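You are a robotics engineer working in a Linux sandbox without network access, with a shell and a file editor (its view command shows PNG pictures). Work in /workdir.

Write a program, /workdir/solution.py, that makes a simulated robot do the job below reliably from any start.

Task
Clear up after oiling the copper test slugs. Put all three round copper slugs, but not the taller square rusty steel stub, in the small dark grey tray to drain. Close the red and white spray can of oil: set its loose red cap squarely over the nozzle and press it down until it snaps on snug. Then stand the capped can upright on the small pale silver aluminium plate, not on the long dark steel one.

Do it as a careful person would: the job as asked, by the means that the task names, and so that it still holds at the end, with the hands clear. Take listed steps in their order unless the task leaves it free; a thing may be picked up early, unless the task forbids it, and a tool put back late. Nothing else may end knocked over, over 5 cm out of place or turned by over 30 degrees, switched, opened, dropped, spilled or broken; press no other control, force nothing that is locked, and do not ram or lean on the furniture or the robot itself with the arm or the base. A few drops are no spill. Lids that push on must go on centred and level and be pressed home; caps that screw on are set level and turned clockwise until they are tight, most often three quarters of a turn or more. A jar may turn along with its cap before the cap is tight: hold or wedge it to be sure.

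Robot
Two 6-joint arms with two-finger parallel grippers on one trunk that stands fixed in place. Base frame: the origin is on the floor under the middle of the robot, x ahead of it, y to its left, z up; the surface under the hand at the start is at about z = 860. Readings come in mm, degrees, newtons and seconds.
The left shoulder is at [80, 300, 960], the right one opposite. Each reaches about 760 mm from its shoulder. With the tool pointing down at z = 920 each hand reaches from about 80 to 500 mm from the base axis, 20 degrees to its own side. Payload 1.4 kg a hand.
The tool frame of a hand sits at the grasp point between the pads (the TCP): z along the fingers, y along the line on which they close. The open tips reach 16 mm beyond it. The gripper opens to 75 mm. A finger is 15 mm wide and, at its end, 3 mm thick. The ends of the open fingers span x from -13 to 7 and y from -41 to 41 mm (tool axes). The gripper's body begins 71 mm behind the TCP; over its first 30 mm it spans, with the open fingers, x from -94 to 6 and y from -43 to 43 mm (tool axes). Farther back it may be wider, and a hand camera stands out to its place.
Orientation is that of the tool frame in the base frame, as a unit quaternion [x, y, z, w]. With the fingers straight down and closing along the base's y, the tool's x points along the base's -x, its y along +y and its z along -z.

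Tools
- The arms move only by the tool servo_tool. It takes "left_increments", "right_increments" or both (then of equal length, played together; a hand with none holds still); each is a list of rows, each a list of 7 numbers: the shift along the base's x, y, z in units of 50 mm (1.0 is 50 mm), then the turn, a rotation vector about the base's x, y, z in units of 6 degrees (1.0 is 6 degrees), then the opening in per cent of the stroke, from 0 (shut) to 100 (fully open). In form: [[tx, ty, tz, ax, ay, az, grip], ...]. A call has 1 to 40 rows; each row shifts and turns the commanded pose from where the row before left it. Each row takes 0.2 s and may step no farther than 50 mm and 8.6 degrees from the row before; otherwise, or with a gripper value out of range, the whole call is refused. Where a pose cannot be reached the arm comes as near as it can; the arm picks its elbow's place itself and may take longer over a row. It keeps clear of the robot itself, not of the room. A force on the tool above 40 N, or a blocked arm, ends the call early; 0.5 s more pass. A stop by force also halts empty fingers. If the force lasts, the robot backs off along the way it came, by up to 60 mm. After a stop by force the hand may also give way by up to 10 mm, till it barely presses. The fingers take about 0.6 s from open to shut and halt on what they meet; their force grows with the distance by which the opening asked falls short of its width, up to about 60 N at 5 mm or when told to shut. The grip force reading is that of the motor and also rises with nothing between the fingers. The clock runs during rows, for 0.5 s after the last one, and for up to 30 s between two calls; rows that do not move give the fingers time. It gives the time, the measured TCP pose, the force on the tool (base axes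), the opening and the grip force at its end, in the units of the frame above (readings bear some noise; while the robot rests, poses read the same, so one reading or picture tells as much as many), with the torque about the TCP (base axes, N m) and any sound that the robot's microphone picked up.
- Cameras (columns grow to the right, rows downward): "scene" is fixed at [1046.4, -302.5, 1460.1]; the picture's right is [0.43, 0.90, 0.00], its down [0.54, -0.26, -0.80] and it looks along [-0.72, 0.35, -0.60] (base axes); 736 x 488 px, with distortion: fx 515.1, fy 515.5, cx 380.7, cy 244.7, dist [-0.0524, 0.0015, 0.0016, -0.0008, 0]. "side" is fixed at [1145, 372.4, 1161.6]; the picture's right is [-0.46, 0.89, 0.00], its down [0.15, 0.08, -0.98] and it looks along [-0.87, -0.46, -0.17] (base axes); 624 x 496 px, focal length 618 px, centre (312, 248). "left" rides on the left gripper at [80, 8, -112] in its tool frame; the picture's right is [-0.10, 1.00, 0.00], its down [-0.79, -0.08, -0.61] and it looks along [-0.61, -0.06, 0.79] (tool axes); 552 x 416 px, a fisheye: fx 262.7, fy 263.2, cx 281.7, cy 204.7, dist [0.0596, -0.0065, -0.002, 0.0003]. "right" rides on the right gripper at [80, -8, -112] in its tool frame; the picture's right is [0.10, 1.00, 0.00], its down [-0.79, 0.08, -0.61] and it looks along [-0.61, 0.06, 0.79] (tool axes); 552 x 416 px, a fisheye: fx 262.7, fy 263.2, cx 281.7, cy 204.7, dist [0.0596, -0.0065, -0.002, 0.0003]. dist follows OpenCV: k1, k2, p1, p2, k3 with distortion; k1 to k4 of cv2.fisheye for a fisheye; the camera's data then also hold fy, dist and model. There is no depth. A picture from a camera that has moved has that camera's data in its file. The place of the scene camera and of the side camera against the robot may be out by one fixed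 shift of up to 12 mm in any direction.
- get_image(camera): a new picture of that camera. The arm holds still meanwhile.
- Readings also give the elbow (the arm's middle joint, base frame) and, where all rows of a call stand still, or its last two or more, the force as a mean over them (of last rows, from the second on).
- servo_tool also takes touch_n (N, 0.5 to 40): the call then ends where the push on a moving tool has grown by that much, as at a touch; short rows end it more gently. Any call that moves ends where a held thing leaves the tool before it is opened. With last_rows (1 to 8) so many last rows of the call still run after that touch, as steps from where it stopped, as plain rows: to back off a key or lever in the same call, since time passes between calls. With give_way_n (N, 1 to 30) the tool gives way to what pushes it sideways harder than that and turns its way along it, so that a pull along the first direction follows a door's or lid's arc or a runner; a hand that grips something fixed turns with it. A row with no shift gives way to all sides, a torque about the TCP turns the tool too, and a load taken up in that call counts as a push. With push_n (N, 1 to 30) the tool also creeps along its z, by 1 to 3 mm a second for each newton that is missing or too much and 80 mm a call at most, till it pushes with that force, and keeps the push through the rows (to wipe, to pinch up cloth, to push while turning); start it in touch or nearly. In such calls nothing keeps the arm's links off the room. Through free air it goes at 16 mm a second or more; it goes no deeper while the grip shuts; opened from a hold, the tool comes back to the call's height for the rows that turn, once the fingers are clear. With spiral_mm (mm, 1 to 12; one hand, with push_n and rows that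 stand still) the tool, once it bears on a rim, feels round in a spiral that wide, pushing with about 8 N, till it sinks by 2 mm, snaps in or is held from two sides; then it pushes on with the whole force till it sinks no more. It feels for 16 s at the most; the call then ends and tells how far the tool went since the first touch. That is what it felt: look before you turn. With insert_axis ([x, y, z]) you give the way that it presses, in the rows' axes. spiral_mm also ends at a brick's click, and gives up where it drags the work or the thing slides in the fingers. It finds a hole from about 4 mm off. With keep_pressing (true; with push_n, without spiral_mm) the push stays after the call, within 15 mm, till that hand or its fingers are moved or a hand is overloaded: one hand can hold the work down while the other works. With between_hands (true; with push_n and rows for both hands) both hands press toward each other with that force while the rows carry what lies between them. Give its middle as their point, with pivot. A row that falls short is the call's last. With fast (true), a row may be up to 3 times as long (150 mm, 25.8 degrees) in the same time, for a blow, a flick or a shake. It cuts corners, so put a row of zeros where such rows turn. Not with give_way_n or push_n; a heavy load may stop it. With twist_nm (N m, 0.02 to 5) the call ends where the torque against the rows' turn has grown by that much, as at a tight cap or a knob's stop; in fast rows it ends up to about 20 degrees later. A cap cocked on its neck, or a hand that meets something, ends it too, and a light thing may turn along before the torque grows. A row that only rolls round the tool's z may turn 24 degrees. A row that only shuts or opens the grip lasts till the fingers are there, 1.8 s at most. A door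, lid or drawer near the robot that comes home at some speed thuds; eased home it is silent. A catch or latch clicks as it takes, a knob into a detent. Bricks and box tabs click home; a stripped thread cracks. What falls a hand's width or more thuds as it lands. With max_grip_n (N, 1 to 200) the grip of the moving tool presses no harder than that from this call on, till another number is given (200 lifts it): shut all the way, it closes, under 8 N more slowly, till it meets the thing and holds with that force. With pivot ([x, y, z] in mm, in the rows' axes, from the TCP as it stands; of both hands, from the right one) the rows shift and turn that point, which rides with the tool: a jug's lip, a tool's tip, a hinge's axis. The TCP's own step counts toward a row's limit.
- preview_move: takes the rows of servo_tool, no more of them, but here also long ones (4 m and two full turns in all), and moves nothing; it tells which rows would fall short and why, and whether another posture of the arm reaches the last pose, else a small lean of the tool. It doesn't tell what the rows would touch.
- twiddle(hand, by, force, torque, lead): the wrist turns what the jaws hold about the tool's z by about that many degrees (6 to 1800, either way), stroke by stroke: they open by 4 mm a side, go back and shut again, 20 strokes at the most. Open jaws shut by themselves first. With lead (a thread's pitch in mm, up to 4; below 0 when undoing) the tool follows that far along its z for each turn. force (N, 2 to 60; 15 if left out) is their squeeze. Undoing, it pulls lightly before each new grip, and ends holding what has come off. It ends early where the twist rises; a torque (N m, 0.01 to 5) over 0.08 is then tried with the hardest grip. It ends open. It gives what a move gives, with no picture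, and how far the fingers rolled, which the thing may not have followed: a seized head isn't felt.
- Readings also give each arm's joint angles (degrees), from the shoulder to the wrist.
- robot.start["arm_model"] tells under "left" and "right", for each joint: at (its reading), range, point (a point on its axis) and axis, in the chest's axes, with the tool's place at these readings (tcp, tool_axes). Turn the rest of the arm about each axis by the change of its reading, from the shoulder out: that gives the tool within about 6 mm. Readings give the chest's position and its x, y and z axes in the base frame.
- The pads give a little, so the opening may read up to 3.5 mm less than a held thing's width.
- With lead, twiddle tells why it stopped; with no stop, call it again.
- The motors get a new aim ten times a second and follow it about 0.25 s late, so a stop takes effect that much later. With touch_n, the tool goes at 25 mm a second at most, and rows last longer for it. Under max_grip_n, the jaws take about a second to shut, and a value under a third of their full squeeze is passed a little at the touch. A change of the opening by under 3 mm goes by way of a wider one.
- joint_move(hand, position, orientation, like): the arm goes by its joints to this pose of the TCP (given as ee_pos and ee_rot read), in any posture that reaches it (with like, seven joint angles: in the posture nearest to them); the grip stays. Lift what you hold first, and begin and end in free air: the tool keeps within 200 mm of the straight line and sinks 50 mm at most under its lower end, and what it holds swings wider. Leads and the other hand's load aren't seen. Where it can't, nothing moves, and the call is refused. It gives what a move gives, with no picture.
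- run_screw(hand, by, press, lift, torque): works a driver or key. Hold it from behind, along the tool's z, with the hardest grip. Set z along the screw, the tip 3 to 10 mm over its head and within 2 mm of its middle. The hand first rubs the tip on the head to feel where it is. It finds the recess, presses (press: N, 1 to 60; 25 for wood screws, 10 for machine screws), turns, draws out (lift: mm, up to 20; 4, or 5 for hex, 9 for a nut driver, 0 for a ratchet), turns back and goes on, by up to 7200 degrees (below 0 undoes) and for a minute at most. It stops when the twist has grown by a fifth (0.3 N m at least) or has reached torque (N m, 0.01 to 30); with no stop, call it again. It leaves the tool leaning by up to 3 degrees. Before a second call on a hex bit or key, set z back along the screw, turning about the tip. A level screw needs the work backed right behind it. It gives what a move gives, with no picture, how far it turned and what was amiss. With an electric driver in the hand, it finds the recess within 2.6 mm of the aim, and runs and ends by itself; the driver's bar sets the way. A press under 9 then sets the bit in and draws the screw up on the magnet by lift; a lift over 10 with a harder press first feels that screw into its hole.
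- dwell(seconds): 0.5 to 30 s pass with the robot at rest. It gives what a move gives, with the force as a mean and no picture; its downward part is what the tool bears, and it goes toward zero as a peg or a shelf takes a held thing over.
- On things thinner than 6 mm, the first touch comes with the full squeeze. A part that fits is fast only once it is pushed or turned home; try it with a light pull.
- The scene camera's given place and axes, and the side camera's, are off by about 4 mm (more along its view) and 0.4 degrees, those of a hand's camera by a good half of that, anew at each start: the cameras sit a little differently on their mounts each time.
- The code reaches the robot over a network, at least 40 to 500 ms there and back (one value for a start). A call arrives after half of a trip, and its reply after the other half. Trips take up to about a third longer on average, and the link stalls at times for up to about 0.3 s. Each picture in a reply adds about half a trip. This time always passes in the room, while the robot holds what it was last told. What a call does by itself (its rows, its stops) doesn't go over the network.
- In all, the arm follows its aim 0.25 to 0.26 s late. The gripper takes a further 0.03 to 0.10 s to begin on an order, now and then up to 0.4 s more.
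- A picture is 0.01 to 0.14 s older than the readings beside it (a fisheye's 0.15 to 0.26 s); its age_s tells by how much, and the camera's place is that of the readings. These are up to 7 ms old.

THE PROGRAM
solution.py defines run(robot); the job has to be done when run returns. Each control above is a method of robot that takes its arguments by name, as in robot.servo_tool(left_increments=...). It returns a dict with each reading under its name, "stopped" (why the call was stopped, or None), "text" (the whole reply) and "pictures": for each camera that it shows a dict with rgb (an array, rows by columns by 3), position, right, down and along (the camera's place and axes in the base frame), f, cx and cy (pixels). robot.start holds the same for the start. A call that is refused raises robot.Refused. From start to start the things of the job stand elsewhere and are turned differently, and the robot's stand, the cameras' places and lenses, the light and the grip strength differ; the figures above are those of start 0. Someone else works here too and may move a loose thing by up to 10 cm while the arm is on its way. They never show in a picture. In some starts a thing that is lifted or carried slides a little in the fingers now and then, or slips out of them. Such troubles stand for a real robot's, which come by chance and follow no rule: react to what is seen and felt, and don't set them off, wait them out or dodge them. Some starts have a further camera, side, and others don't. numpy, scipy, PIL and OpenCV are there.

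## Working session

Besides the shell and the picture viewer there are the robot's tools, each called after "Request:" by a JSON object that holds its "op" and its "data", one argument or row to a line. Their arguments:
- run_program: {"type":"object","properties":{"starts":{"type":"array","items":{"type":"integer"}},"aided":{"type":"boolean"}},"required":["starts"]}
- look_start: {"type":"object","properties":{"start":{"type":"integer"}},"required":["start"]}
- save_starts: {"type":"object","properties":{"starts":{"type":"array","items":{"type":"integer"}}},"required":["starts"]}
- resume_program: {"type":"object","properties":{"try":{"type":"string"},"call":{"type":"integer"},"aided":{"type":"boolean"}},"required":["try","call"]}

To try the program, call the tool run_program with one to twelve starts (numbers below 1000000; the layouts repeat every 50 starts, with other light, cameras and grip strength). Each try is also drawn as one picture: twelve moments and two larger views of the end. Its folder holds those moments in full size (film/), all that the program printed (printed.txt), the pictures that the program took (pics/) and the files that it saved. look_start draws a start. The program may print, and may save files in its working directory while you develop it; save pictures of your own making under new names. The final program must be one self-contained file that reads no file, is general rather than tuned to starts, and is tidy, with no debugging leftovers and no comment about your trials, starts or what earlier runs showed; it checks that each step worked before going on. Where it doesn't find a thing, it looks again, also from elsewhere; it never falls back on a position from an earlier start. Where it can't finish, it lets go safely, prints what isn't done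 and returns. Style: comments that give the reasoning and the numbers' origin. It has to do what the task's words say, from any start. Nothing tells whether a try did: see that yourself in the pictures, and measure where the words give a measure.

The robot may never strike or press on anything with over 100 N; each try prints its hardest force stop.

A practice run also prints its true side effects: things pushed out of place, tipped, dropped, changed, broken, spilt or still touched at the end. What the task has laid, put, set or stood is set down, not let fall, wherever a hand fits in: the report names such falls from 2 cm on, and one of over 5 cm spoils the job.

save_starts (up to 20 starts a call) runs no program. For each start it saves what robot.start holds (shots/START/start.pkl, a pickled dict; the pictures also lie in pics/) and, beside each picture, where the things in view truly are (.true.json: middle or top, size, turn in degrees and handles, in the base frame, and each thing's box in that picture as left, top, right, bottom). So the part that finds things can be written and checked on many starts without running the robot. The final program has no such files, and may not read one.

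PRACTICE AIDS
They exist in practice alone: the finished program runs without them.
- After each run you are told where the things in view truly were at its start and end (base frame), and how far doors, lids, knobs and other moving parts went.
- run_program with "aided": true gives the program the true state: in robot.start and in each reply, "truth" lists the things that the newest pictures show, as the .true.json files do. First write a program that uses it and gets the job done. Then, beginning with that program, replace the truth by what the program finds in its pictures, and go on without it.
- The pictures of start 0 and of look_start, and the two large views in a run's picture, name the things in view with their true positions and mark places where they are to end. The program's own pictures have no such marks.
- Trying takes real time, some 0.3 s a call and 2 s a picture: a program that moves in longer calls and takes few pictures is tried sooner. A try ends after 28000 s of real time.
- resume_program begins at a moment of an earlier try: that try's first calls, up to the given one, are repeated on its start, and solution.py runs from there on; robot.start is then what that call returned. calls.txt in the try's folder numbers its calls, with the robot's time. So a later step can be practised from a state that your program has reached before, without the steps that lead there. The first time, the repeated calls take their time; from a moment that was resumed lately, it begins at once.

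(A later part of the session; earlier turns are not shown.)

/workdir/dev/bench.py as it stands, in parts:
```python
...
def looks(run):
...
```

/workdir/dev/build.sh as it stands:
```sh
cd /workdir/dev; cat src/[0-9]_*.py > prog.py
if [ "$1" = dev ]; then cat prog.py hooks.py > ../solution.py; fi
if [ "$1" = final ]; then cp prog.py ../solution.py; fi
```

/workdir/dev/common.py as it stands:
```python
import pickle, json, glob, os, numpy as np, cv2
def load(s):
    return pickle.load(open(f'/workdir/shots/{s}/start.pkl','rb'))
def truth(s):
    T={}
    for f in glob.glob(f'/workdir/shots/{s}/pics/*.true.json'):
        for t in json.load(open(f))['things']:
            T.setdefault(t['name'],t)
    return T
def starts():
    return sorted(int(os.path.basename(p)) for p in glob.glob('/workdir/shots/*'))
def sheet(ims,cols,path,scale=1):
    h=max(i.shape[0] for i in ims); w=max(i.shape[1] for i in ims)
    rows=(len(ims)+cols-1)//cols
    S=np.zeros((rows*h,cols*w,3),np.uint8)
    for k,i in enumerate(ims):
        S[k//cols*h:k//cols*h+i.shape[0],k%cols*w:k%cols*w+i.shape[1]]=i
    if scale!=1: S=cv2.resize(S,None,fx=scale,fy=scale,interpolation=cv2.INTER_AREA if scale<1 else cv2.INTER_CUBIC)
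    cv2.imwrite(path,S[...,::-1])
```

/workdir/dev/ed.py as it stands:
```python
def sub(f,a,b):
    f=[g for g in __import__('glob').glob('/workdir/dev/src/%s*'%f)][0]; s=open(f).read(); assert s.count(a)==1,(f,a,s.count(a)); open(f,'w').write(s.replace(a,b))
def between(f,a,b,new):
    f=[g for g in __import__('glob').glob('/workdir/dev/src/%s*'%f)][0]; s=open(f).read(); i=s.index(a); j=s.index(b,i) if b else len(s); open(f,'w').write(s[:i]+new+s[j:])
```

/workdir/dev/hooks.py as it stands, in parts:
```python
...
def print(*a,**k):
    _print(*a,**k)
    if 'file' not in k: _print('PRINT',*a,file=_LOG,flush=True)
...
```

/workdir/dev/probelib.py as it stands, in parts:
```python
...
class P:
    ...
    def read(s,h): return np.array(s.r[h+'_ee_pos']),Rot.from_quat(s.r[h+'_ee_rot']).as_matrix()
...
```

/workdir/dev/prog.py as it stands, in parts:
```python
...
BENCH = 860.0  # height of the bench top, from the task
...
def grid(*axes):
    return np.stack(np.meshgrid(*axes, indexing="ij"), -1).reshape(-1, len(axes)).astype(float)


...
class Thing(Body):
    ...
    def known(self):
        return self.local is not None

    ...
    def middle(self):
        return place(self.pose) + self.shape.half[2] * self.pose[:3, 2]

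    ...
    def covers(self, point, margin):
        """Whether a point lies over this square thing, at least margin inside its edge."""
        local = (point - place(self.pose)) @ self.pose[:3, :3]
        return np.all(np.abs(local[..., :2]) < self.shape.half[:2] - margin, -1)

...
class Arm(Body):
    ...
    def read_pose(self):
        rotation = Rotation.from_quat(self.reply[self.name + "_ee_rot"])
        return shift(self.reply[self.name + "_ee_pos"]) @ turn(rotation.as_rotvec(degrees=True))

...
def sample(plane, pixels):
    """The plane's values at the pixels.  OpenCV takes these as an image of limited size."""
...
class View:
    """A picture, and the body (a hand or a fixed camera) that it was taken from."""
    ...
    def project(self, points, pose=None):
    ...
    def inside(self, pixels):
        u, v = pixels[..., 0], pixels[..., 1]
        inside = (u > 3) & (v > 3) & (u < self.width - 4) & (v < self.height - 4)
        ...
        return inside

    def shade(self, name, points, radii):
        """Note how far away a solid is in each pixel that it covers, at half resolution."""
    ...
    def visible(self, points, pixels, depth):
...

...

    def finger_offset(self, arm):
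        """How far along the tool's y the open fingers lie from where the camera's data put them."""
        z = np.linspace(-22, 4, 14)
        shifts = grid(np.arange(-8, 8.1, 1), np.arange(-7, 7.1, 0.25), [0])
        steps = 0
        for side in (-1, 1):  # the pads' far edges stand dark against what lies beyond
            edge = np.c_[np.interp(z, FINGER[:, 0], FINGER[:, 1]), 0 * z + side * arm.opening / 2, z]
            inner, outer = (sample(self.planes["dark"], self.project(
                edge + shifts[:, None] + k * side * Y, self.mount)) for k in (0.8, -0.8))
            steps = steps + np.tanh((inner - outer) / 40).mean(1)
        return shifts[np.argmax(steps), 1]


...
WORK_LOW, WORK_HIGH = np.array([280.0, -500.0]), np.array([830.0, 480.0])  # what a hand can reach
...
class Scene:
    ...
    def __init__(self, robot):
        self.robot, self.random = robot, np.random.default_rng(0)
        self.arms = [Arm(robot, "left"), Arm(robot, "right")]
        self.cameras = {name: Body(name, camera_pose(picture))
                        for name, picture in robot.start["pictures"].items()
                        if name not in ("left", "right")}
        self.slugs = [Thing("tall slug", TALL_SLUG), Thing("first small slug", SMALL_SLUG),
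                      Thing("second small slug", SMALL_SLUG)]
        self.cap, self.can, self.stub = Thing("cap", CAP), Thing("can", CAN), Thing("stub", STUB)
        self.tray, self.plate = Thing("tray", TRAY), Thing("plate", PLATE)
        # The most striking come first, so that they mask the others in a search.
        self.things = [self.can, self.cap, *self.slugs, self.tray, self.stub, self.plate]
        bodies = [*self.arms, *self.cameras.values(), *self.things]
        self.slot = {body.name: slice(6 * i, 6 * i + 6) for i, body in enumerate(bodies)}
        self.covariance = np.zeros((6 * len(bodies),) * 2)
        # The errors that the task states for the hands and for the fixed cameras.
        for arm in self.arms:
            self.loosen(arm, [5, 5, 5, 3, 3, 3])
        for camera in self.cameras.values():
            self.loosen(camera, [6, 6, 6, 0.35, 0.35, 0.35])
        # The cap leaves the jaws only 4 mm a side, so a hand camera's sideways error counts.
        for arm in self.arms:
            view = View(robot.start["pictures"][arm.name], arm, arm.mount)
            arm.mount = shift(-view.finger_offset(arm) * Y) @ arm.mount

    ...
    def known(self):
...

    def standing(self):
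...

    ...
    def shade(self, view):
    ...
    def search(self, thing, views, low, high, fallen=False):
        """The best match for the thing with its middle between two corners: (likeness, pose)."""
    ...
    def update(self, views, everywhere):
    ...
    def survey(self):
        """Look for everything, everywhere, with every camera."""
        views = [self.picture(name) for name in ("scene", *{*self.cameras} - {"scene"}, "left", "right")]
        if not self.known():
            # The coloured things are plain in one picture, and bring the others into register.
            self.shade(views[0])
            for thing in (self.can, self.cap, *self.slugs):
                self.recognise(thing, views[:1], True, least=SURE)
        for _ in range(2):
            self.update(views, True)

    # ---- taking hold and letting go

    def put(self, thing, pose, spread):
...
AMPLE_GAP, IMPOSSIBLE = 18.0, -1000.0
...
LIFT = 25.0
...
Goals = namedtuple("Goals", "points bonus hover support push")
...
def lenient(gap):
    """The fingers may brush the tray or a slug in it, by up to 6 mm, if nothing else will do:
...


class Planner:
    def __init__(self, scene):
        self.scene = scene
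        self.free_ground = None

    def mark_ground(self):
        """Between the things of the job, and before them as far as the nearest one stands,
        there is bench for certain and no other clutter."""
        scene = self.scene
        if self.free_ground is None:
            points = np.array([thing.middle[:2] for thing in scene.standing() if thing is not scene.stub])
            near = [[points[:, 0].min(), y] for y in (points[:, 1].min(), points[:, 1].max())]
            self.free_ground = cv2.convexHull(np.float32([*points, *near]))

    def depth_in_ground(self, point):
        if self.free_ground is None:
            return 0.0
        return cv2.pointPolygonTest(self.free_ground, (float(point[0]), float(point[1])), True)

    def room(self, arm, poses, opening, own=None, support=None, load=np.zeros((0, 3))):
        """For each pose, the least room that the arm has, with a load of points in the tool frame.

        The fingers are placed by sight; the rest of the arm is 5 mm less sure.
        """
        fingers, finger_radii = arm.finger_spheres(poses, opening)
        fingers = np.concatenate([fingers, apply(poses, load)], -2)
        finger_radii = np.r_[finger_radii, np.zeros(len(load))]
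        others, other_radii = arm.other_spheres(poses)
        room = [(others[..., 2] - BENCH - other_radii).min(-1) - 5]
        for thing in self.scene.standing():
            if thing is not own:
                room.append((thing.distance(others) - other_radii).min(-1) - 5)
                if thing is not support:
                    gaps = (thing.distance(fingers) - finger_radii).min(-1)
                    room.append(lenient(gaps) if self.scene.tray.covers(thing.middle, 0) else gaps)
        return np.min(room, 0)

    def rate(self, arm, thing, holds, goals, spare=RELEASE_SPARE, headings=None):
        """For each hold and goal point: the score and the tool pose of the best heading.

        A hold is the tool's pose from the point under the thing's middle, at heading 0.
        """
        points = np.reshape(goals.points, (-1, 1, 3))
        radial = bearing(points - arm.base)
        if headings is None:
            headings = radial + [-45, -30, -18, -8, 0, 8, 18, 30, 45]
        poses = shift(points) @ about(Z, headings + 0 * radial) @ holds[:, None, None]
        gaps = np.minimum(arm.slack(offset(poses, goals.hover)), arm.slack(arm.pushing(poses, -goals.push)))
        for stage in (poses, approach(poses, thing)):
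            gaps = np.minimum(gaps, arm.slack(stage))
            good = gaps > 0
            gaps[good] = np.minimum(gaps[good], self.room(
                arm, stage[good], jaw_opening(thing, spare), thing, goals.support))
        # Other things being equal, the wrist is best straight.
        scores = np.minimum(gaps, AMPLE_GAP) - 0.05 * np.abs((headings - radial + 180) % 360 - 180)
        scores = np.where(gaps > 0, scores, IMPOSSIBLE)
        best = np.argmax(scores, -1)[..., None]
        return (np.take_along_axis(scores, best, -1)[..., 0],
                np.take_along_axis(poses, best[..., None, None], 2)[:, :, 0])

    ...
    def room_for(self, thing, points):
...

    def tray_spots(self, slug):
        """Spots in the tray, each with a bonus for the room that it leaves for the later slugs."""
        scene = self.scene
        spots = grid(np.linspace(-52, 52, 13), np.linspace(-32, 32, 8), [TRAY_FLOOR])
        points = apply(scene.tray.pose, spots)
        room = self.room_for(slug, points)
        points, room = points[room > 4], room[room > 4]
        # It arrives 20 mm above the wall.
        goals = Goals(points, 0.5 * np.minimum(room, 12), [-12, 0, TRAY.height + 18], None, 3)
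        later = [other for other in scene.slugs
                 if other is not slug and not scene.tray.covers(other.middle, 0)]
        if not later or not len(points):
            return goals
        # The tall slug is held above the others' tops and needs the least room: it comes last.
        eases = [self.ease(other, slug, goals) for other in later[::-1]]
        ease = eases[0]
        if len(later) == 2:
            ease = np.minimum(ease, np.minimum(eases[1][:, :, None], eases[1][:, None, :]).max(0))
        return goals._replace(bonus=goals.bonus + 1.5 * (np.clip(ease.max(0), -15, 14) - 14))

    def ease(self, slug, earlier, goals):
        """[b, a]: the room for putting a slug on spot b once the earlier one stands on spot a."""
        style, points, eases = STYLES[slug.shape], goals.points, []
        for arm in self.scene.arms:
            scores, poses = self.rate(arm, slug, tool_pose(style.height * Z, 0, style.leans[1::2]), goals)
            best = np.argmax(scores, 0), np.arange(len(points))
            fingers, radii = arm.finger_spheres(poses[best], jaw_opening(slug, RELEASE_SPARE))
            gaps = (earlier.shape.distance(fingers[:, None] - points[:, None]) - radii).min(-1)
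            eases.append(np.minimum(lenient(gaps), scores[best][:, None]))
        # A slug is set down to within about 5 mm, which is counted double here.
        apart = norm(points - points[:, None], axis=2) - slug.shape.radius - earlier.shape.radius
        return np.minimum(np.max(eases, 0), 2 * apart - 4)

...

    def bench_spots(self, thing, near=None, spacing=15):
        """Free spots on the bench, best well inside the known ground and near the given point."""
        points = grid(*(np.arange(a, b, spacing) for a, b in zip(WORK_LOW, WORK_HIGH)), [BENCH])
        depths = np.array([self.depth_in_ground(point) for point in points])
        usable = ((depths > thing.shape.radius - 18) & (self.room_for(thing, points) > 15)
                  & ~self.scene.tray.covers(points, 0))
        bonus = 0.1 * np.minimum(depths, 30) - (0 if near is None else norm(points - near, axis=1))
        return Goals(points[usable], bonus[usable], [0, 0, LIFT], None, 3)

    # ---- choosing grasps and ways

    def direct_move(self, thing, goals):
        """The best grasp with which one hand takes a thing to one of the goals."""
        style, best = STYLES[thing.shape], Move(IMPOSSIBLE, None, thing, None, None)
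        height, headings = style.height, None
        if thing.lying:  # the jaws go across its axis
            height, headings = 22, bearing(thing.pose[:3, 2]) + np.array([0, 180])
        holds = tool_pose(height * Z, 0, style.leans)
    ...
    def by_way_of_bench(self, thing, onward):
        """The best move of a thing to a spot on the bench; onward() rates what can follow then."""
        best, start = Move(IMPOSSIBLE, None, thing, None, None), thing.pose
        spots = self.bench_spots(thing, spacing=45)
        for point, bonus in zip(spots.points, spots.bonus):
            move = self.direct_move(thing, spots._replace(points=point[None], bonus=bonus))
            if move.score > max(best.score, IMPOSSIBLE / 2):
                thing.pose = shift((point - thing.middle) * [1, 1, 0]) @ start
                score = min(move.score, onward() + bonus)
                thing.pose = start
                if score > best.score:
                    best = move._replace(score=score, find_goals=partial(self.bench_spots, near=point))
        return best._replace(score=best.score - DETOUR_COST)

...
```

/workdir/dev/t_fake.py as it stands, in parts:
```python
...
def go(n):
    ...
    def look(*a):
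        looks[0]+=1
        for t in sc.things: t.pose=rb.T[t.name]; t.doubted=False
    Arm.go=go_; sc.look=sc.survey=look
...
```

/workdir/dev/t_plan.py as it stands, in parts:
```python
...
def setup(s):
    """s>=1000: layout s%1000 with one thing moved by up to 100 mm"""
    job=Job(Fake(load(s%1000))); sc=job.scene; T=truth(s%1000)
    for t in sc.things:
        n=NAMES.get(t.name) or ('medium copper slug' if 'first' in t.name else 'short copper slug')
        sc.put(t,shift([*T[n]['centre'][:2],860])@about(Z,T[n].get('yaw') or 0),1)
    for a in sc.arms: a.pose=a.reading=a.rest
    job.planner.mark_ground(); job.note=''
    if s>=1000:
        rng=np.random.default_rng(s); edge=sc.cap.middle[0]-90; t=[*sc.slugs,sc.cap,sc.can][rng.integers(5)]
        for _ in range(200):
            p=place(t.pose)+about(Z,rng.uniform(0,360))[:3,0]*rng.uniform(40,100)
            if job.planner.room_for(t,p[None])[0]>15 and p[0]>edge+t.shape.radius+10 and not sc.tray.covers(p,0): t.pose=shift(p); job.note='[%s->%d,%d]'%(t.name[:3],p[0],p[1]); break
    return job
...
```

```bash
cd /workdir/dev; export OMP_NUM_THREADS=1 OPENBLAS_NUM_THREADS=1; cat > t_edge.py <<'E'
from t_plan import *
import glob
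np.set_printoptions(linewidth=200,precision=1,suppress=True)
out=[]
for s in sorted(int(d.split('/')[-1]) for d in glob.glob('../shots/*')):
    job=setup(s); sc=job.scene
    for a in sc.arms: a.pose=a.reading=a.read_pose()
    v=View(load(s)['pictures']['scene'],sc.cameras['scene'],np.eye(4)); sc.shade(v)
    near=min(t.middle[0] for t in sc.things); xs=np.arange(near-150,near,2.)
    pts=grid(xs,np.arange(-600,600,10),[BENCH]).reshape(len(xs),-1,3); px=v.project(pts)
    step=sample(v.planes['dark'],v.project(pts-4*X))-sample(v.planes['dark'],v.project(pts+4*X))
    seen=v.inside(px)
    sco=(np.clip(np.abs(step),0,8)*seen).sum(1)/seen.sum(1)
    i=np.argmax(sco); far=np.abs(xs-xs[i])>15
    out.append((s,xs[i]-sc.cap.middle[0],sco[i],sco[far].max()))
o=np.array(out); print(o[:,1]); print(np.sort(o[:,2])[:10],np.sort(o[:,3])[-10:],np.sort(o[:,2]-o[:,3])[:10])
E
python t_edge.py
```

```text
[-202.  -85.  -72.  -94.  -83.  -75.  -81.  -89.  -78.  -84.  -81.  -80.  -87. -171.  -88.  -76.  -79.  -81.  -76.  -67. -101.  -80.  -79.  -88.  -94.  -85.  -75.  -86.  -77.  -80.  -92.  -83. -205.
  -80.  -79.  -93.  -88.  -72.  -83.  -76.  -90.  -87.  -82.  -88.  -83.  -81.  -99.  -79.  -78. -102.  -83.  -82.  -83.  -89.  -68.  -88.  -81.  -69.  -76.  -97.  -83.  -90.  -77.  -78.  -72.  -93.
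  -75.  -96.  -71.  -92.  -72.  -93.  -89.  -82.  -91.  -65.  -80.  -92.  -81.  -92.]
[3.8 4.1 4.2 4.3 4.7 4.8 4.9 5.  5.  5.1] [4.8 4.9 4.9 5.1 5.3 5.6 5.8 6.  6.3 7.2] [0.1 0.1 0.3 0.4 0.5 0.6 0.7 0.8 0.9 1. ]
```

```bash
cd /workdir/dev; export OMP_NUM_THREADS=1 OPENBLAS_NUM_THREADS=1; cat > t_edge.py <<'E'
from bench import *
np.set_printoptions(linewidth=220,precision=1,suppress=True)
for run in ['011_start%d'%i for i in (1,3,5,6,7,8)]:
    for k,sc,views in looks(run):
        if k==2: break
    near=min(t.middle[0] for t in sc.things); xs=np.arange(near-150,near,2.)
    pts=grid(xs,np.arange(-600,600,10),[BENCH]).reshape(len(xs),-1,3); tot=0; s=''
    for v in views:
        px=v.project(pts); seen=v.visible(pts,px,np.minimum.reduce(list(v.depths.values())))
        step=sample(v.planes['dark'],v.project(pts-3*X))-sample(v.planes['dark'],v.project(pts+3*X))
        sco=(np.clip(np.abs(step),0,8)*seen).sum(1)/(seen.sum(1)+5); tot=tot+sco/len(views)
        i=np.argmax(sco); s+=' %s %.0f(%.1f/%.1f)'%(v.body.name,xs[i]-sc.cap.middle[0],sco[i],sco[np.abs(xs-xs[i])>15].max())
    i=np.argmax(tot); print(run,s,'ALL %.0f(%.1f/%.1f)'%(xs[i]-sc.cap.middle[0],tot[i],tot[np.abs(xs-xs[i])>15].max()))
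E
python t_edge.py; python - <<'E'
import cv2
im=cv2.imread('/workdir/runs/011_start3/L002.jpg'); cv2.imwrite('/workdir/view/a.png',cv2.resize(im,None,fx=.75,fy=.75,interpolation=cv2.INTER_AREA))
E
```

```text
011_start1  scene -80(6.9/1.6) side -80(6.0/2.1) left -126(7.5/6.7) right -126(7.4/6.5) ALL -82(5.5/4.5)
011_start3  scene -81(6.2/1.5) side -77(6.1/5.7) left -115(7.6/6.7) right -117(6.6/5.6) ALL -81(5.0/4.1)
011_start5  scene -78(6.0/0.9) side -80(6.0/5.4) left -114(7.5/6.8) right -116(6.6/5.4) ALL -82(5.1/4.0)
011_start6  scene -81(7.4/0.8) side -79(6.9/5.2) left -111(7.5/6.7) right -109(6.6/6.3) ALL -81(6.0/3.8)
011_start7  scene -80(5.7/0.7) side -146(6.4/5.9) left -116(7.6/7.0) right -116(7.0/5.5) ALL -82(5.4/4.3)
011_start8  scene -78(5.9/1.9) side -76(7.0/5.3) left -116(7.5/7.1) right -118(7.3/6.1) ALL -80(5.6/4.3)
```

View /workdir/view/a.png

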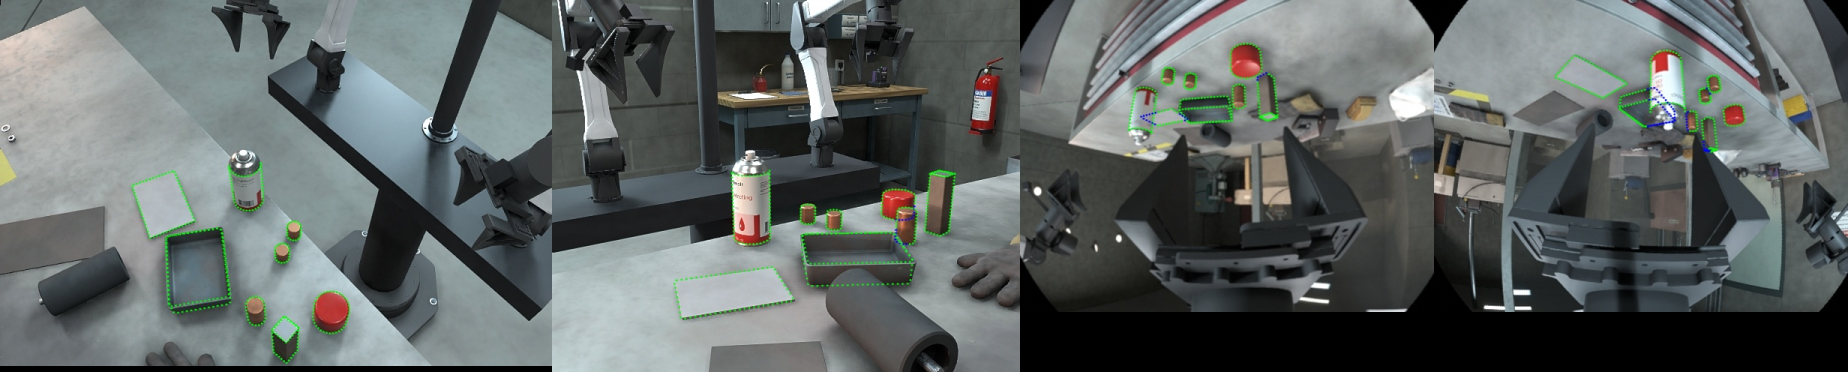

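```bash
cd /workdir/dev; export OMP_NUM_THREADS=1 OPENBLAS_NUM_THREADS=1; python - <<'E'
from ed import *
sub('3','''    def finger_offset(self, arm):''','''    def bench_edge(self, nearest):
        """The x of the bench's front edge: the first long, straight step in brightness before the
        nearest thing.  If none shows, the edge is taken to lie right at that thing."""
        xs = np.arange(nearest, nearest - 150, -2.0)
        points = grid(xs, np.arange(-600, 600, 10), [BENCH]).reshape(len(xs), -1, 3)
        seen = self.visible(points, self.project(points), np.minimum.reduce([*self.depths.values()]))
        near, far = (sample(self.planes["dark"], self.project(points + k * X)) for k in (-3, 3))
        # Out of 8, the edge scores about 6, and stains and shadows stay under 2.
        steps = np.sum(np.minimum(np.abs(near - far), 8) * seen, 1) / (seen.sum(1) + 5)
        return xs[np.argmax(steps > 3.5)]

    def finger_offset(self, arm):''')
sub('4','''        for _ in range(2):
            self.update(views, True)
''','''        for _ in range(2):
            self.update(views, True)
        if self.edge is None and self.known():
            self.edge = views[0].bench_edge(min(thing.middle[0] for thing in self.known()) - 10)
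''')
sub('4','''        bodies = [*self.arms, *self.cameras.values(), *self.things]
        self.slot''','''        self.edge = None  # x of the bench's front edge
        bodies = [*self.arms, *self.cameras.values(), *self.things]
        self.slot''')
between('5','    def mark_ground(','    def room(self','''    def mark_ground(self):
        """Between the things of the job, and before them up to the edge, the bench is free of
        other clutter.  That holds for where they stood at first."""
        scene = self.scene
        if self.free_ground is None:
            points = np.array([thing.middle[:2] for thing in scene.standing() if thing is not scene.stub])
            front = [[scene.edge + 12, y] for y in (points[:, 1].min() - 100, points[:, 1].max() + 100)]
            self.free_ground = cv2.convexHull(np.float32([*points, *front]))

    def depth_in_ground(self, point):
        if self.free_ground is None:
            return 0.0
        return cv2.pointPolygonTest(self.free_ground, (float(point[0]), float(point[1])), True)

''')
between('5','    def bench_spots(','    # ---- choosing','''    def bench_spots(self, thing, near=None, spacing=15):
        """Free spots on the bench: best clear of the edge, far from other things, and near the
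        given point."""
        low = [self.scene.edge + 14 + thing.shape.radius, WORK_LOW[1]]
        points = grid(*(np.arange(a, b, spacing) for a, b in zip(low, WORK_HIGH)), [BENCH])
        depths = np.array([self.depth_in_ground(point) for point in points])
        room = self.room_for(thing, points)
        usable = (depths > thing.shape.radius) & (room > 15) & ~self.scene.tray.covers(points, 0)
        bonus = 0.1 * np.minimum(depths, 50) + 0.06 * np.minimum(room, 100) - 6
        if near is not None:
            bonus -= norm(points - near, axis=1)
        return Goals(points[usable], bonus[usable], [0, 0, LIFT], None, 3)

''')
sub('5','''                score = min(move.score, onward() + bonus)
''','''                score = min(move.score - bonus, onward()) + bonus
''')
E
sed -i 's/    job.planner.mark_ground(); job.note/    sc.edge=sc.cap.middle[0]-78; job.planner.mark_ground(); job.note/; s/edge=sc.cap.middle\[0\]-90/edge=sc.edge/' t_plan.py; sed -i 's/for t in sc.things: t.pose=rb.T\[t.name\]; t.doubted=False/for t in sc.things: t.pose=rb.T[t.name]; t.doubted=False\n        sc.edge=sc.edge or sc.cap.middle[0]-78/' t_fake.py
sh build.sh dev; timeout 570 python t_plan.py "[4,16,30,11,17,39,24,13,28]" 99; python t_fake.py "[0,1]"
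```

```text
4 0 |can~:r70 s-3 g41/41 r31/21^0|tal:r52 s11 g33/18 r20/18^32|fir:r45 s-14 g30/0 r19/14^32|sec~:l45 s-3 g29/29 r19/45^0|sec:r50 s5 g17/0 r19/8^32|cap~:l30 s10 g42/45 r18/45^0|cap:r38 s20 g43/45 r18/14^160|can:r70 s29 g45/45 r18/21^0 60s
16 -1 |tal:l52 s12 g22/18 r20/18^32|sec:l55 s-16 g2/2 r20/15^32|fir:l50 s4 g15/0 r19/12^32|cap~:l30 s6 g45/45 r-1/43^0|cap:r45 s18 g33/44 r19/14^160|can:r70 s29 g45/45 r19/21^0 20s
30 0 |fir:r50 s12 g17/17 r18/15^32|sec:l50 s2 g5/0 r19/17^32|tal:r60 s24 g13/17 r21/17^32|cap~:l30 s11 g42/45 r18/45^0|cap:r38 s20 g45/45 r18/14^160|can:r70 s29 g45/45 r18/21^0 38s
11 5 |fir:r50 s13 g17/12 r19/18^32|sec:r50 s12 g17/5 r19/9^32|tal:l60 s15 g13/10 r21/18^32|cap~:l30 s10 g44/45 r18/45^0|cap:r38 s20 g45/45 r18/14^160|can:r70 s29 g45/45 r18/21^0 17s
17 5 |fir:r38 s21 g42/17 r18/18^120|tal:l45 s17 g27/15 r20/17^32|sec:l50 s5 g15/5 r19/13^60|cap:l45 s19 g33/44 r12/14^160|can:r70 s28 g45/45 r31/21^0 31s
39 4 |sec:r30 s33 g18/19 r18/16^32|tal:r45 s25 g45/14 r19/15^32|fir:l55 s9 g4/7 r20/15^32|cap:r38 s20 g39/45 r18/14^160|can:r70 s29 g45/45 r18/21^0 10s
24 10 |fir:l50 s12 g17/13 r19/16^32|sec:l50 s20 g17/10 r18/22^40|tal:l60 s24 g13/14 r10/17^32|cap~:l30 s10 g41/45 r18/45^0|cap:r38 s20 g45/45 r18/14^160|can:r70 s29 g45/45 r18/21^0 17s
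13 8 |sec:r50 s11 g18/11 r19/8^120|fir:r45 s12 g13/10 r8/12^100|tal~:l52 s9 g33/34 r20/40^0|tal:r60 s17 g14/14 r21/15^100|cap~:l30 s12 g40/45 r18/45^0|cap:r38 s19 g45/45 r18/14^160|can:r70 s29 g45/45 r18/21^0 28s
28 10 |sec:r38 s26 g25/18 r18/17^100|tal:l52 s24 g32/14 r20/17^32|fir:r45 s12 g10/16 r19/22^120|cap:l50 s18 g18/41 r19/14^160|can:r70 s28 g45/45 r31/21^0 13s
[-1.  0.  0.  4.  5.  5.  8. 10. 10.] 6.0 26.09392778078715
(0, [], 102, '151s robot', 48, '9s', '')
(1, [], 134, '198s robot', 67, '17s', '')
```

```bash
cd /workdir/dev; export OMP_NUM_THREADS=1 OPENBLAS_NUM_THREADS=1; python - <<'E'
from ed import *
sub('5','''class Planner:
''','''def worth(gap):
    """The score of a gap: no better beyond an ample one, and much worse in the last 2 mm."""
    return np.minimum(gap, AMPLE_GAP) - 6 * np.clip(2 - gap, 0, 3)


class Planner:
''')
sub('5','scores = np.minimum(gaps, AMPLE_GAP) - 0.05','scores = worth(gaps) - 0.05')
sub('5','np.minimum(lenient(gaps), scores[best][:, None])','np.minimum(worth(lenient(gaps)), scores[best][:, None])')
sub('5','np.minimum(np.max(eases, 0), 2 * apart - 4)','np.minimum(np.max(eases, 0), worth(2 * apart - 4))')
sub('5','np.clip(ease.max(0), -15, 14)','np.clip(ease.max(0), -25, 14)')
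E
sh build.sh dev; timeout 570 python t_plan.py "[4,16,30,11,17,39]" 99
```

```text
4 2 |can~:r70 s-5 g41/41 r31/21^0|tal:r60 s9 g13/17 r21/17^32|fir:r50 s-0 g17/2 r19/15^32|sec~:l45 s-0 g29/29 r19/42^0|sec:r55 s9 g4/8 r20/16^32|cap~:l30 s10 g42/45 r18/45^0|cap:r38 s20 g43/45 r18/14^160|can:r70 s29 g45/45 r18/21^0 69s
16 0 |tal:l52 s2 g22/12 r20/18^32|sec:l55 s-16 g2/4 r20/17^32|fir:l55 s-3 g2/2 r16/0^60|cap~:l30 s6 g45/45 r18/43^0|cap:r45 s18 g33/44 r19/14^160|can:r70 s29 g45/45 r19/21^0 30s
30 6 |fir:r50 s12 g17/17 r18/15^32|can~:r70 s-1 g42/42 r14/29^0|sec:r50 s12 g13/6 r19/15^32|tal:r52 s23 g34/11 r20/17^32|cap~:l30 s11 g42/45 r18/45^0|cap:r38 s20 g45/45 r18/14^160|can:r70 s29 g45/45 r18/21^0 55s
11 5 |fir:r50 s13 g17/12 r19/18^32|sec:r50 s12 g17/5 r19/9^32|tal:l60 s15 g13/10 r21/18^32|cap~:l30 s10 g44/45 r18/45^0|cap:r38 s20 g45/45 r18/14^160|can:r70 s29 g45/45 r18/21^0 16s
17 5 |fir:r38 s21 g42/17 r18/18^120|tal:l45 s17 g27/15 r20/17^32|sec:l50 s5 g15/5 r19/13^60|cap:l45 s19 g33/44 r12/14^160|can:r70 s28 g45/45 r31/21^0 28s
39 4 |sec:r30 s33 g18/19 r18/16^32|tal:r45 s25 g45/14 r19/15^32|fir:l55 s9 g4/7 r20/15^32|cap:r38 s20 g39/45 r18/14^160|can:r70 s29 g45/45 r18/21^0 9s
[0. 2. 4. 5. 5. 6.] 6.166666666666667 34.41584646701813
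```

```bash
cd /workdir/dev; export OMP_NUM_THREADS=1 OPENBLAS_NUM_THREADS=1; python t_fake.py "[3,5]"; cat > s.py <<'E'
"""Short digest of the logs of a batch."""
import sys,glob,re
for d in sorted(glob.glob('/workdir/runs/%s*'%sys.argv[1])):
    L=open(d+'/log.txt').read().split('\n'); out=[]; k=0; low={}; G=[]; last=''
    for l in L:
        m=re.match(r'  L(\d+)',l)
        if m:
            k=int(m[1])
            for n,f,v,e,j in re.findall(r'(\w+)([?*]*):([\d.]+)(\[[^\]]*\])?(>>\d+)?',l):
                big=e and max(abs(int(x)) for x in e[1:-1].split(','))>7
                if k>1 and ('?' in f or (j and int(j[2:])>8) or big): out.append('L%d %s%s:%s%s%s'%(k,n,f,v,e,j))
        elif l.startswith('      at'): last=l
        elif l.startswith('next_move'):
            m=re.match(r'next_move (\w\w\w).* (left|right) score (\S+) lean (\S+) head \S+ (relay)? ?(\{?)',l); out.append('L%d<%s%s %s%s s%s>'%(k,m[1],'~'*bool(m[6]),m[2][0],m[4],m[3]) if m else l)
        elif l.startswith('set_opening') and ' 0 ->' in l and last: G.append(re.search(r'lag \[(.*?)\]',last)[1].split()[2])
        elif l.startswith('PRINT'): out.append('L%d '%k+l[6:].upper()[:90])
        elif l.startswith('  !!'): out.append(l.strip()[:130])
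        elif l.startswith(('Traceback','  File')) or 'Error' in l: out.append(l)
    print(d.split('/')[-1],'; '.join(out)[:int(sys.argv[2]) if len(sys.argv)>2 else 900],'| grasp dz',' '.join(G))
E
```

```text
(3, [], 109, '167s robot', 53, '12s', '')
(5, [], 114, '165s robot', 59, '9s', '')
```

Request:
{"op": "run_program", "data": {
  "starts": [4,16,30,39,1,5],
  "aided": true
}}

```text
start 4: the program ran to its end; ended at 550 s after 371 calls; force stops 0; side effects: none; picture: runs/012_start4/film.png
truly, at the start (base frame, mm): tall copper slug middle [584.0, 35.0, 889.0], turned 132.0 degrees; offcut tray middle [710.0, -70.0, 877.0], turned 72.0 degrees; medium copper slug middle [533.0, 13.0, 877.0], turned 175.0 degrees; short copper slug middle [645.0, 82.0, 875.0], turned -25.0 degrees; lid middle [590.0, 193.0, 883.0], turned -90.0 degrees; penetrating oil can middle [563.0, -120.0, 941.0], turned 87.0 degrees; aluminium coupon middle [656.0, -248.0, 862.0], turned 107.0 degrees; tool chest key middle [499.0, -340.0, 765.0], turned to 0.0 degrees (shut 0.0, open 90.0); rusty steel stub middle [696.0, 191.0, 916.0], turned -80.0 degrees; top tool chest drawer middle [674.0, -340.0, 691.0], slid to 0.0 (shut 0.0, open 380.0); second tool chest drawer middle [674.0, -340.0, 616.0], slid to 0.0 (shut 0.0, open 380.0)
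truly, at the end (base frame, mm): tall copper slug middle [693.0, -43.0, 893.0], turned 121.0 degrees; offcut tray middle [711.0, -70.0, 877.0], turned 72.0 degrees; medium copper slug middle [679.0, -102.0, 881.0], turned 163.0 degrees; short copper slug middle [720.0, -120.0, 879.0], turned -49.0 degrees; lid middle [661.0, -248.0, 1017.0], turned -142.0 degrees; penetrating oil can middle [661.0, -248.0, 945.0], turned 113.0 degrees; aluminium coupon middle [658.0, -250.0, 862.0], turned 107.0 degrees; tool chest key middle [499.0, -340.0, 765.0], turned to 0.0 degrees (shut 0.0, open 90.0); rusty steel stub middle [696.0, 191.0, 916.0], turned -80.0 degrees
truly, parts that move: tool chest key turns from 0 (shut) to 90 (open) degrees: 0 at the start, 0 to 0 on the way, 0 at the end; top tool chest drawer slides from 0 (shut) to 380 (open) mm: 0 at the start, 0 to 0 on the way, 0 at the end; second tool chest drawer slides from 0 (shut) to 380 (open) mm: 0 at the start, 0 to 0 on the way, 0 at the end; G-clamp pad slides from 0 (shut) to 70 (open) mm: 50 at the start, 50 to 50 on the way, 50 at the end
Planning anew: the can has been moved.
Setback: the second small slug can't be put in its place with this hold.
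Setback: the second small slug can't be put in its place with this hold.
All done.

start 16: the program ran to its end; ended at 390 s after 278 calls; force stops 0; side effects: none; picture: runs/012_start16/film.png
truly, at the start (base frame, mm): tall copper slug middle [553.0, 117.0, 889.0], turned -3.0 degrees; offcut tray middle [700.0, 36.0, 877.0], turned -90.0 degrees; medium copper slug middle [611.0, 140.0, 877.0], turned -80.0 degrees; short copper slug middle [607.0, 91.0, 875.0], turned 23.0 degrees; lid middle [590.0, 266.0, 883.0], turned -90.0 degrees; penetrating oil can middle [543.0, -99.0, 941.0], turned 10.0 degrees; aluminium coupon middle [656.0, -182.0, 862.0], turned 108.0 degrees; tool chest key middle [499.0, -140.0, 765.0], turned to 0.0 degrees (shut 0.0, open 90.0); rusty steel stub middle [696.0, 264.0, 916.0], turned -80.0 degrees; top tool chest drawer middle [674.0, -140.0, 691.0], slid to 0.0 (shut 0.0, open 380.0); second tool chest drawer middle [674.0, -140.0, 616.0], slid to 0.0 (shut 0.0, open 380.0)
truly, at the end (base frame, mm): tall copper slug middle [675.0, 11.0, 893.0], turned -36.0 degrees; offcut tray middle [700.0, 36.0, 877.0], turned -90.0 degrees; medium copper slug middle [665.0, 80.0, 881.0], turned -128.0 degrees; short copper slug middle [693.0, 58.0, 879.0], turned 6.0 degrees; lid middle [657.0, -182.0, 1017.0], turned -137.0 degrees; penetrating oil can middle [657.0, -182.0, 945.0], turned -2.0 degrees; aluminium coupon middle [656.0, -182.0, 862.0], turned 108.0 degrees; tool chest key middle [499.0, -140.0, 765.0], turned to 0.0 degrees (shut 0.0, open 90.0); rusty steel stub middle [696.0, 264.0, 916.0], turned -80.0 degrees
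truly, parts that move: tool chest key turns from 0 (shut) to 90 (open) degrees: 0 at the start, 0 to 0 on the way, 0 at the end; top tool chest drawer slides from 0 (shut) to 380 (open) mm: 0 at the start, 0 to 0 on the way, 0 at the end; second tool chest drawer slides from 0 (shut) to 380 (open) mm: 0 at the start, 0 to 0 on the way, 0 at the end; third tool chest drawer slides from 0 (shut) to 380 (open) mm: 0 at the start, 0 to 0 on the way, 0 at the end
Planning anew: the tall slug has been moved.
Setback: the first small slug can't be put in its place with this hold.
All done.

start 30: the program ran to its end; ended at 568 s after 383 calls; force stops 0; side effects: none; picture: runs/012_start30/film.png
truly, at the start (base frame, mm): tall copper slug middle [490.0, 76.0, 889.0], turned 41.0 degrees; offcut tray middle [671.0, -77.0, 877.0], turned -5.0 degrees; medium copper slug middle [544.0, -22.0, 877.0], turned 156.0 degrees; short copper slug middle [553.0, 64.0, 875.0], turned -156.0 degrees; lid middle [540.0, 188.0, 883.0], turned -90.0 degrees; penetrating oil can middle [513.0, -149.0, 941.0], turned 105.0 degrees; aluminium coupon middle [653.0, -245.0, 862.0], turned 141.0 degrees; tool chest key middle [449.0, -240.0, 765.0], turned to 0.0 degrees (shut 0.0, open 90.0); rusty steel stub middle [646.0, 186.0, 916.0], turned -80.0 degrees; top tool chest drawer middle [624.0, -240.0, 691.0], slid to 0.0 (shut 0.0, open 380.0); second tool chest drawer middle [624.0, -240.0, 616.0], slid to 0.0 (shut 0.0, open 380.0); third tool chest drawer middle [615.0, -240.0, 518.0], slid to 0.0 (shut 0.0, open 380.0)
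truly, at the end (base frame, mm): tall copper slug middle [679.0, -104.0, 893.0], turned 42.0 degrees; offcut tray middle [671.0, -76.0, 877.0], turned -5.0 degrees; medium copper slug middle [630.0, -69.0, 881.0], turned 126.0 degrees; short copper slug middle [657.0, -45.0, 879.0], turned -178.0 degrees; lid middle [512.0, -148.0, 1013.0], turned -127.0 degrees; penetrating oil can middle [512.0, -148.0, 941.0], turned 105.0 degrees; aluminium coupon middle [653.0, -245.0, 862.0], turned 141.0 degrees; tool chest key middle [449.0, -240.0, 765.0], turned to 0.0 degrees (shut 0.0, open 90.0); rusty steel stub middle [646.0, 186.0, 916.0], turned -80.0 degrees
truly, parts that move: tool chest key turns from 0 (shut) to 90 (open) degrees: 0 at the start, 0 to 0 on the way, 0 at the end; top tool chest drawer slides from 0 (shut) to 380 (open) mm: 0 at the start, 0 to 0 on the way, 0 at the end; second tool chest drawer slides from 0 (shut) to 380 (open) mm: 0 at the start, 0 to 0 on the way, 0 at the end; third tool chest drawer slides from 0 (shut) to 380 (open) mm: 0 at the start, 0 to 0 on the way, 0 at the end; G-clamp pad slides from 0 (shut) to 70 (open) mm: 50 at the start, 50 to 50 on the way, 50 at the end
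Setback: the can is not to be seen where it was.
Setback: the can is not to be seen where it was.
Setback: the can is not to be seen where it was.
Setback: the can is not to be seen where it was.
Setback: the can is not to be seen where it was.
Setback: the can is not to be seen where it was.
Setback: the can is not to be seen where it was.
Setback: the can is not to be seen where it was.
Setback: the can is not to be seen where it was.
Setback: the can is not to be seen where it was.
Not done: the can not on the aluminium plate.

start 39: the program ran to its end; ended at 396 s after 286 calls; force stops 1, the hardest at 40 N; side effects: none; picture: runs/012_start39/film.png
truly, at the start (base frame, mm): tall copper slug middle [442.0, -48.0, 889.0], turned -49.0 degrees; offcut tray middle [602.0, -73.0, 877.0], turned -2.0 degrees; medium copper slug middle [525.0, -202.0, 877.0], turned 16.0 degrees; short copper slug middle [454.0, -174.0, 875.0], turned 173.0 degrees; lid middle [490.0, 117.0, 883.0], turned -90.0 degrees; penetrating oil can middle [481.0, -276.0, 941.0], turned -168.0 degrees; aluminium coupon middle [647.0, -218.0, 862.0], turned 0.0 degrees; tool chest key middle [399.0, -290.0, 765.0], turned to 0.0 degrees (shut 0.0, open 90.0); rusty steel stub middle [596.0, 115.0, 916.0], turned -80.0 degrees; top tool chest drawer middle [574.0, -290.0, 691.0], slid to 0.0 (shut 0.0, open 380.0); second tool chest drawer middle [574.0, -290.0, 616.0], slid to 0.0 (shut 0.0, open 380.0); right-hand leather work glove middle [781.0, 98.0, 872.0]
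truly, at the end (base frame, mm): tall copper slug middle [634.0, -89.0, 893.0], turned -106.0 degrees; offcut tray middle [602.0, -73.0, 877.0], turned -2.0 degrees; medium copper slug middle [592.0, -82.0, 881.0], turned 45.0 degrees; short copper slug middle [558.0, -79.0, 879.0], turned 160.0 degrees; lid middle [644.0, -218.0, 1017.0], turned -126.0 degrees; penetrating oil can middle [644.0, -218.0, 945.0], turned -163.0 degrees; aluminium coupon middle [647.0, -218.0, 862.0], turned 0.0 degrees; tool chest key middle [399.0, -290.0, 765.0], turned to 0.0 degrees (shut 0.0, open 90.0); rusty steel stub middle [596.0, 115.0, 916.0], turned -80.0 degrees
truly, parts that move: tool chest key turns from 0 (shut) to 90 (open) degrees: 0 at the start, 0 to 0 on the way, 0 at the end; top tool chest drawer slides from 0 (shut) to 380 (open) mm: 0 at the start, 0 to 0 on the way, 0 at the end; second tool chest drawer slides from 0 (shut) to 380 (open) mm: 0 at the start, 0 to 0 on the way, 0 at the end; third tool chest drawer slides from 0 (shut) to 380 (open) mm: 0 at the start, 0 to 0 on the way, 0 at the end; G-clamp pad slides from 0 (shut) to 70 (open) mm: 50 at the start, 50 to 50 on the way, 50 at the end
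Planning anew: the second small slug has been moved.
Setback: stopped in row 7 (right hand): the held thing left the tool; the commanded pose is now the measured one.
The second small slug has slipped out of the right hand.
Setback: the second small slug is no longer in the hand.
Setback: stopped in row 1 (right hand): the held thing left the tool; the commanded pose is now the measured one.
The second small slug has slipped out of the right hand.
Setback: stopped in row 2 (left hand): the force on the tool passed its limit at 40 N (the readings are from after the stop); the commanded pose is now the measured one.
All done.

start 1: the program ran to its end; ended at 340 s after 216 calls; force stops 0; side effects: none; picture: runs/012_start1/film.png
truly, at the start (base frame, mm): tall copper slug middle [556.0, 109.0, 889.0], turned -106.0 degrees; offcut tray middle [656.0, -11.0, 877.0], turned 84.0 degrees; medium copper slug middle [551.0, -43.0, 877.0], turned 61.0 degrees; short copper slug middle [481.0, 28.0, 875.0], turned 91.0 degrees; lid middle [540.0, 192.0, 883.0], turned -90.0 degrees; penetrating oil can middle [517.0, -140.0, 941.0], turned 113.0 degrees; aluminium coupon middle [652.0, -291.0, 862.0], turned 146.0 degrees; tool chest key middle [449.0, -240.0, 765.0], turned to 0.0 degrees (shut 0.0, open 90.0); rusty steel stub middle [646.0, 190.0, 916.0], turned -80.0 degrees; top tool chest drawer middle [624.0, -240.0, 691.0], slid to 0.0 (shut 0.0, open 380.0); second tool chest drawer middle [624.0, -240.0, 616.0], slid to 0.0 (shut 0.0, open 380.0); third tool chest drawer middle [615.0, -240.0, 518.0], slid to 0.0 (shut 0.0, open 380.0)
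truly, at the end (base frame, mm): tall copper slug middle [671.0, 5.0, 893.0], turned -127.0 degrees; offcut tray middle [656.0, -11.0, 877.0], turned 83.0 degrees; medium copper slug middle [634.0, 26.0, 881.0], turned 78.0 degrees; short copper slug middle [648.0, -39.0, 879.0], turned 59.0 degrees; lid middle [649.0, -295.0, 1017.0], turned -143.0 degrees; penetrating oil can middle [649.0, -295.0, 945.0], turned 95.0 degrees; aluminium coupon middle [652.0, -291.0, 862.0], turned 146.0 degrees; tool chest key middle [449.0, -240.0, 765.0], turned to 0.0 degrees (shut 0.0, open 90.0); rusty steel stub middle [646.0, 190.0, 916.0], turned -80.0 degrees
truly, parts that move: tool chest key turns from 0 (shut) to 90 (open) degrees: 0 at the start, 0 to 0 on the way, 0 at the end; top tool chest drawer slides from 0 (shut) to 380 (open) mm: 0 at the start, 0 to 0 on the way, 0 at the end; second tool chest drawer slides from 0 (shut) to 380 (open) mm: 0 at the start, 0 to 0 on the way, 0 at the end; third tool chest drawer slides from 0 (shut) to 380 (open) mm: 0 at the start, 0 to 0 on the way, 0 at the end; G-clamp pad slides from 0 (shut) to 70 (open) mm: 50 at the start, 50 to 50 on the way, 50 at the end; G-clamp screw turns from 0 (shut) to 12600 (open) degrees: 9000 at the start, 9000 to 9000 on the way, 9000 at the end
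All done.

start 5: the program ran to its end; ended at 263 s after 191 calls; force stops 0; side effects: none; picture: runs/012_start5/film.png
truly, at the start (base frame, mm): tall copper slug middle [495.0, 110.0, 889.0], turned -89.0 degrees; offcut tray middle [607.0, -21.0, 877.0], turned -109.0 degrees; medium copper slug middle [488.0, -24.0, 877.0], turned 38.0 degrees; short copper slug middle [427.0, -53.0, 875.0], turned -112.0 degrees; lid middle [490.0, 174.0, 883.0], turned -90.0 degrees; penetrating oil can middle [463.0, -132.0, 941.0], turned 179.0 degrees; aluminium coupon middle [581.0, -296.0, 862.0], turned -28.0 degrees; tool chest key middle [399.0, -240.0, 765.0], turned to 0.0 degrees (shut 0.0, open 90.0); rusty steel stub middle [596.0, 171.0, 916.0], turned -80.0 degrees; top tool chest drawer middle [574.0, -240.0, 691.0], slid to 0.0 (shut 0.0, open 380.0); second tool chest drawer middle [574.0, -240.0, 616.0], slid to 0.0 (shut 0.0, open 380.0); third tool chest drawer middle [565.0, -240.0, 518.0], slid to 0.0 (shut 0.0, open 380.0); right-hand leather work glove middle [781.0, 148.0, 872.0]; sanding drum middle [823.0, -165.0, 895.0], turned -8.0 degrees
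truly, at the end (base frame, mm): tall copper slug middle [624.0, -41.0, 893.0], turned -43.0 degrees; offcut tray middle [607.0, -21.0, 877.0], turned -109.0 degrees; medium copper slug middle [602.0, -2.0, 881.0], turned 64.0 degrees; short copper slug middle [580.0, -46.0, 879.0], turned -83.0 degrees; lid middle [575.0, -295.0, 1017.0], turned -138.0 degrees; penetrating oil can middle [575.0, -295.0, 945.0], turned 158.0 degrees; aluminium coupon middle [581.0, -296.0, 862.0], turned -28.0 degrees; rusty steel stub middle [596.0, 171.0, 916.0], turned -80.0 degrees; tool chest key middle [399.0, -240.0, 765.0], turned to 0.0 degrees (shut 0.0, open 90.0)
truly, parts that move: tool chest key turns from 0 (shut) to 90 (open) degrees: 0 at the start, 0 to 0 on the way, 0 at the end; top tool chest drawer slides from 0 (shut) to 380 (open) mm: 0 at the start, 0 to 0 on the way, 0 at the end; second tool chest drawer slides from 0 (shut) to 380 (open) mm: 0 at the start, 0 to 0 on the way, 0 at the end; third tool chest drawer slides from 0 (shut) to 380 (open) mm: 0 at the start, 0 to 0 on the way, 0 at the end; G-clamp pad slides from 0 (shut) to 70 (open) mm: 50 at the start, 50 to 50 on the way, 50 at the end
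All done.
```

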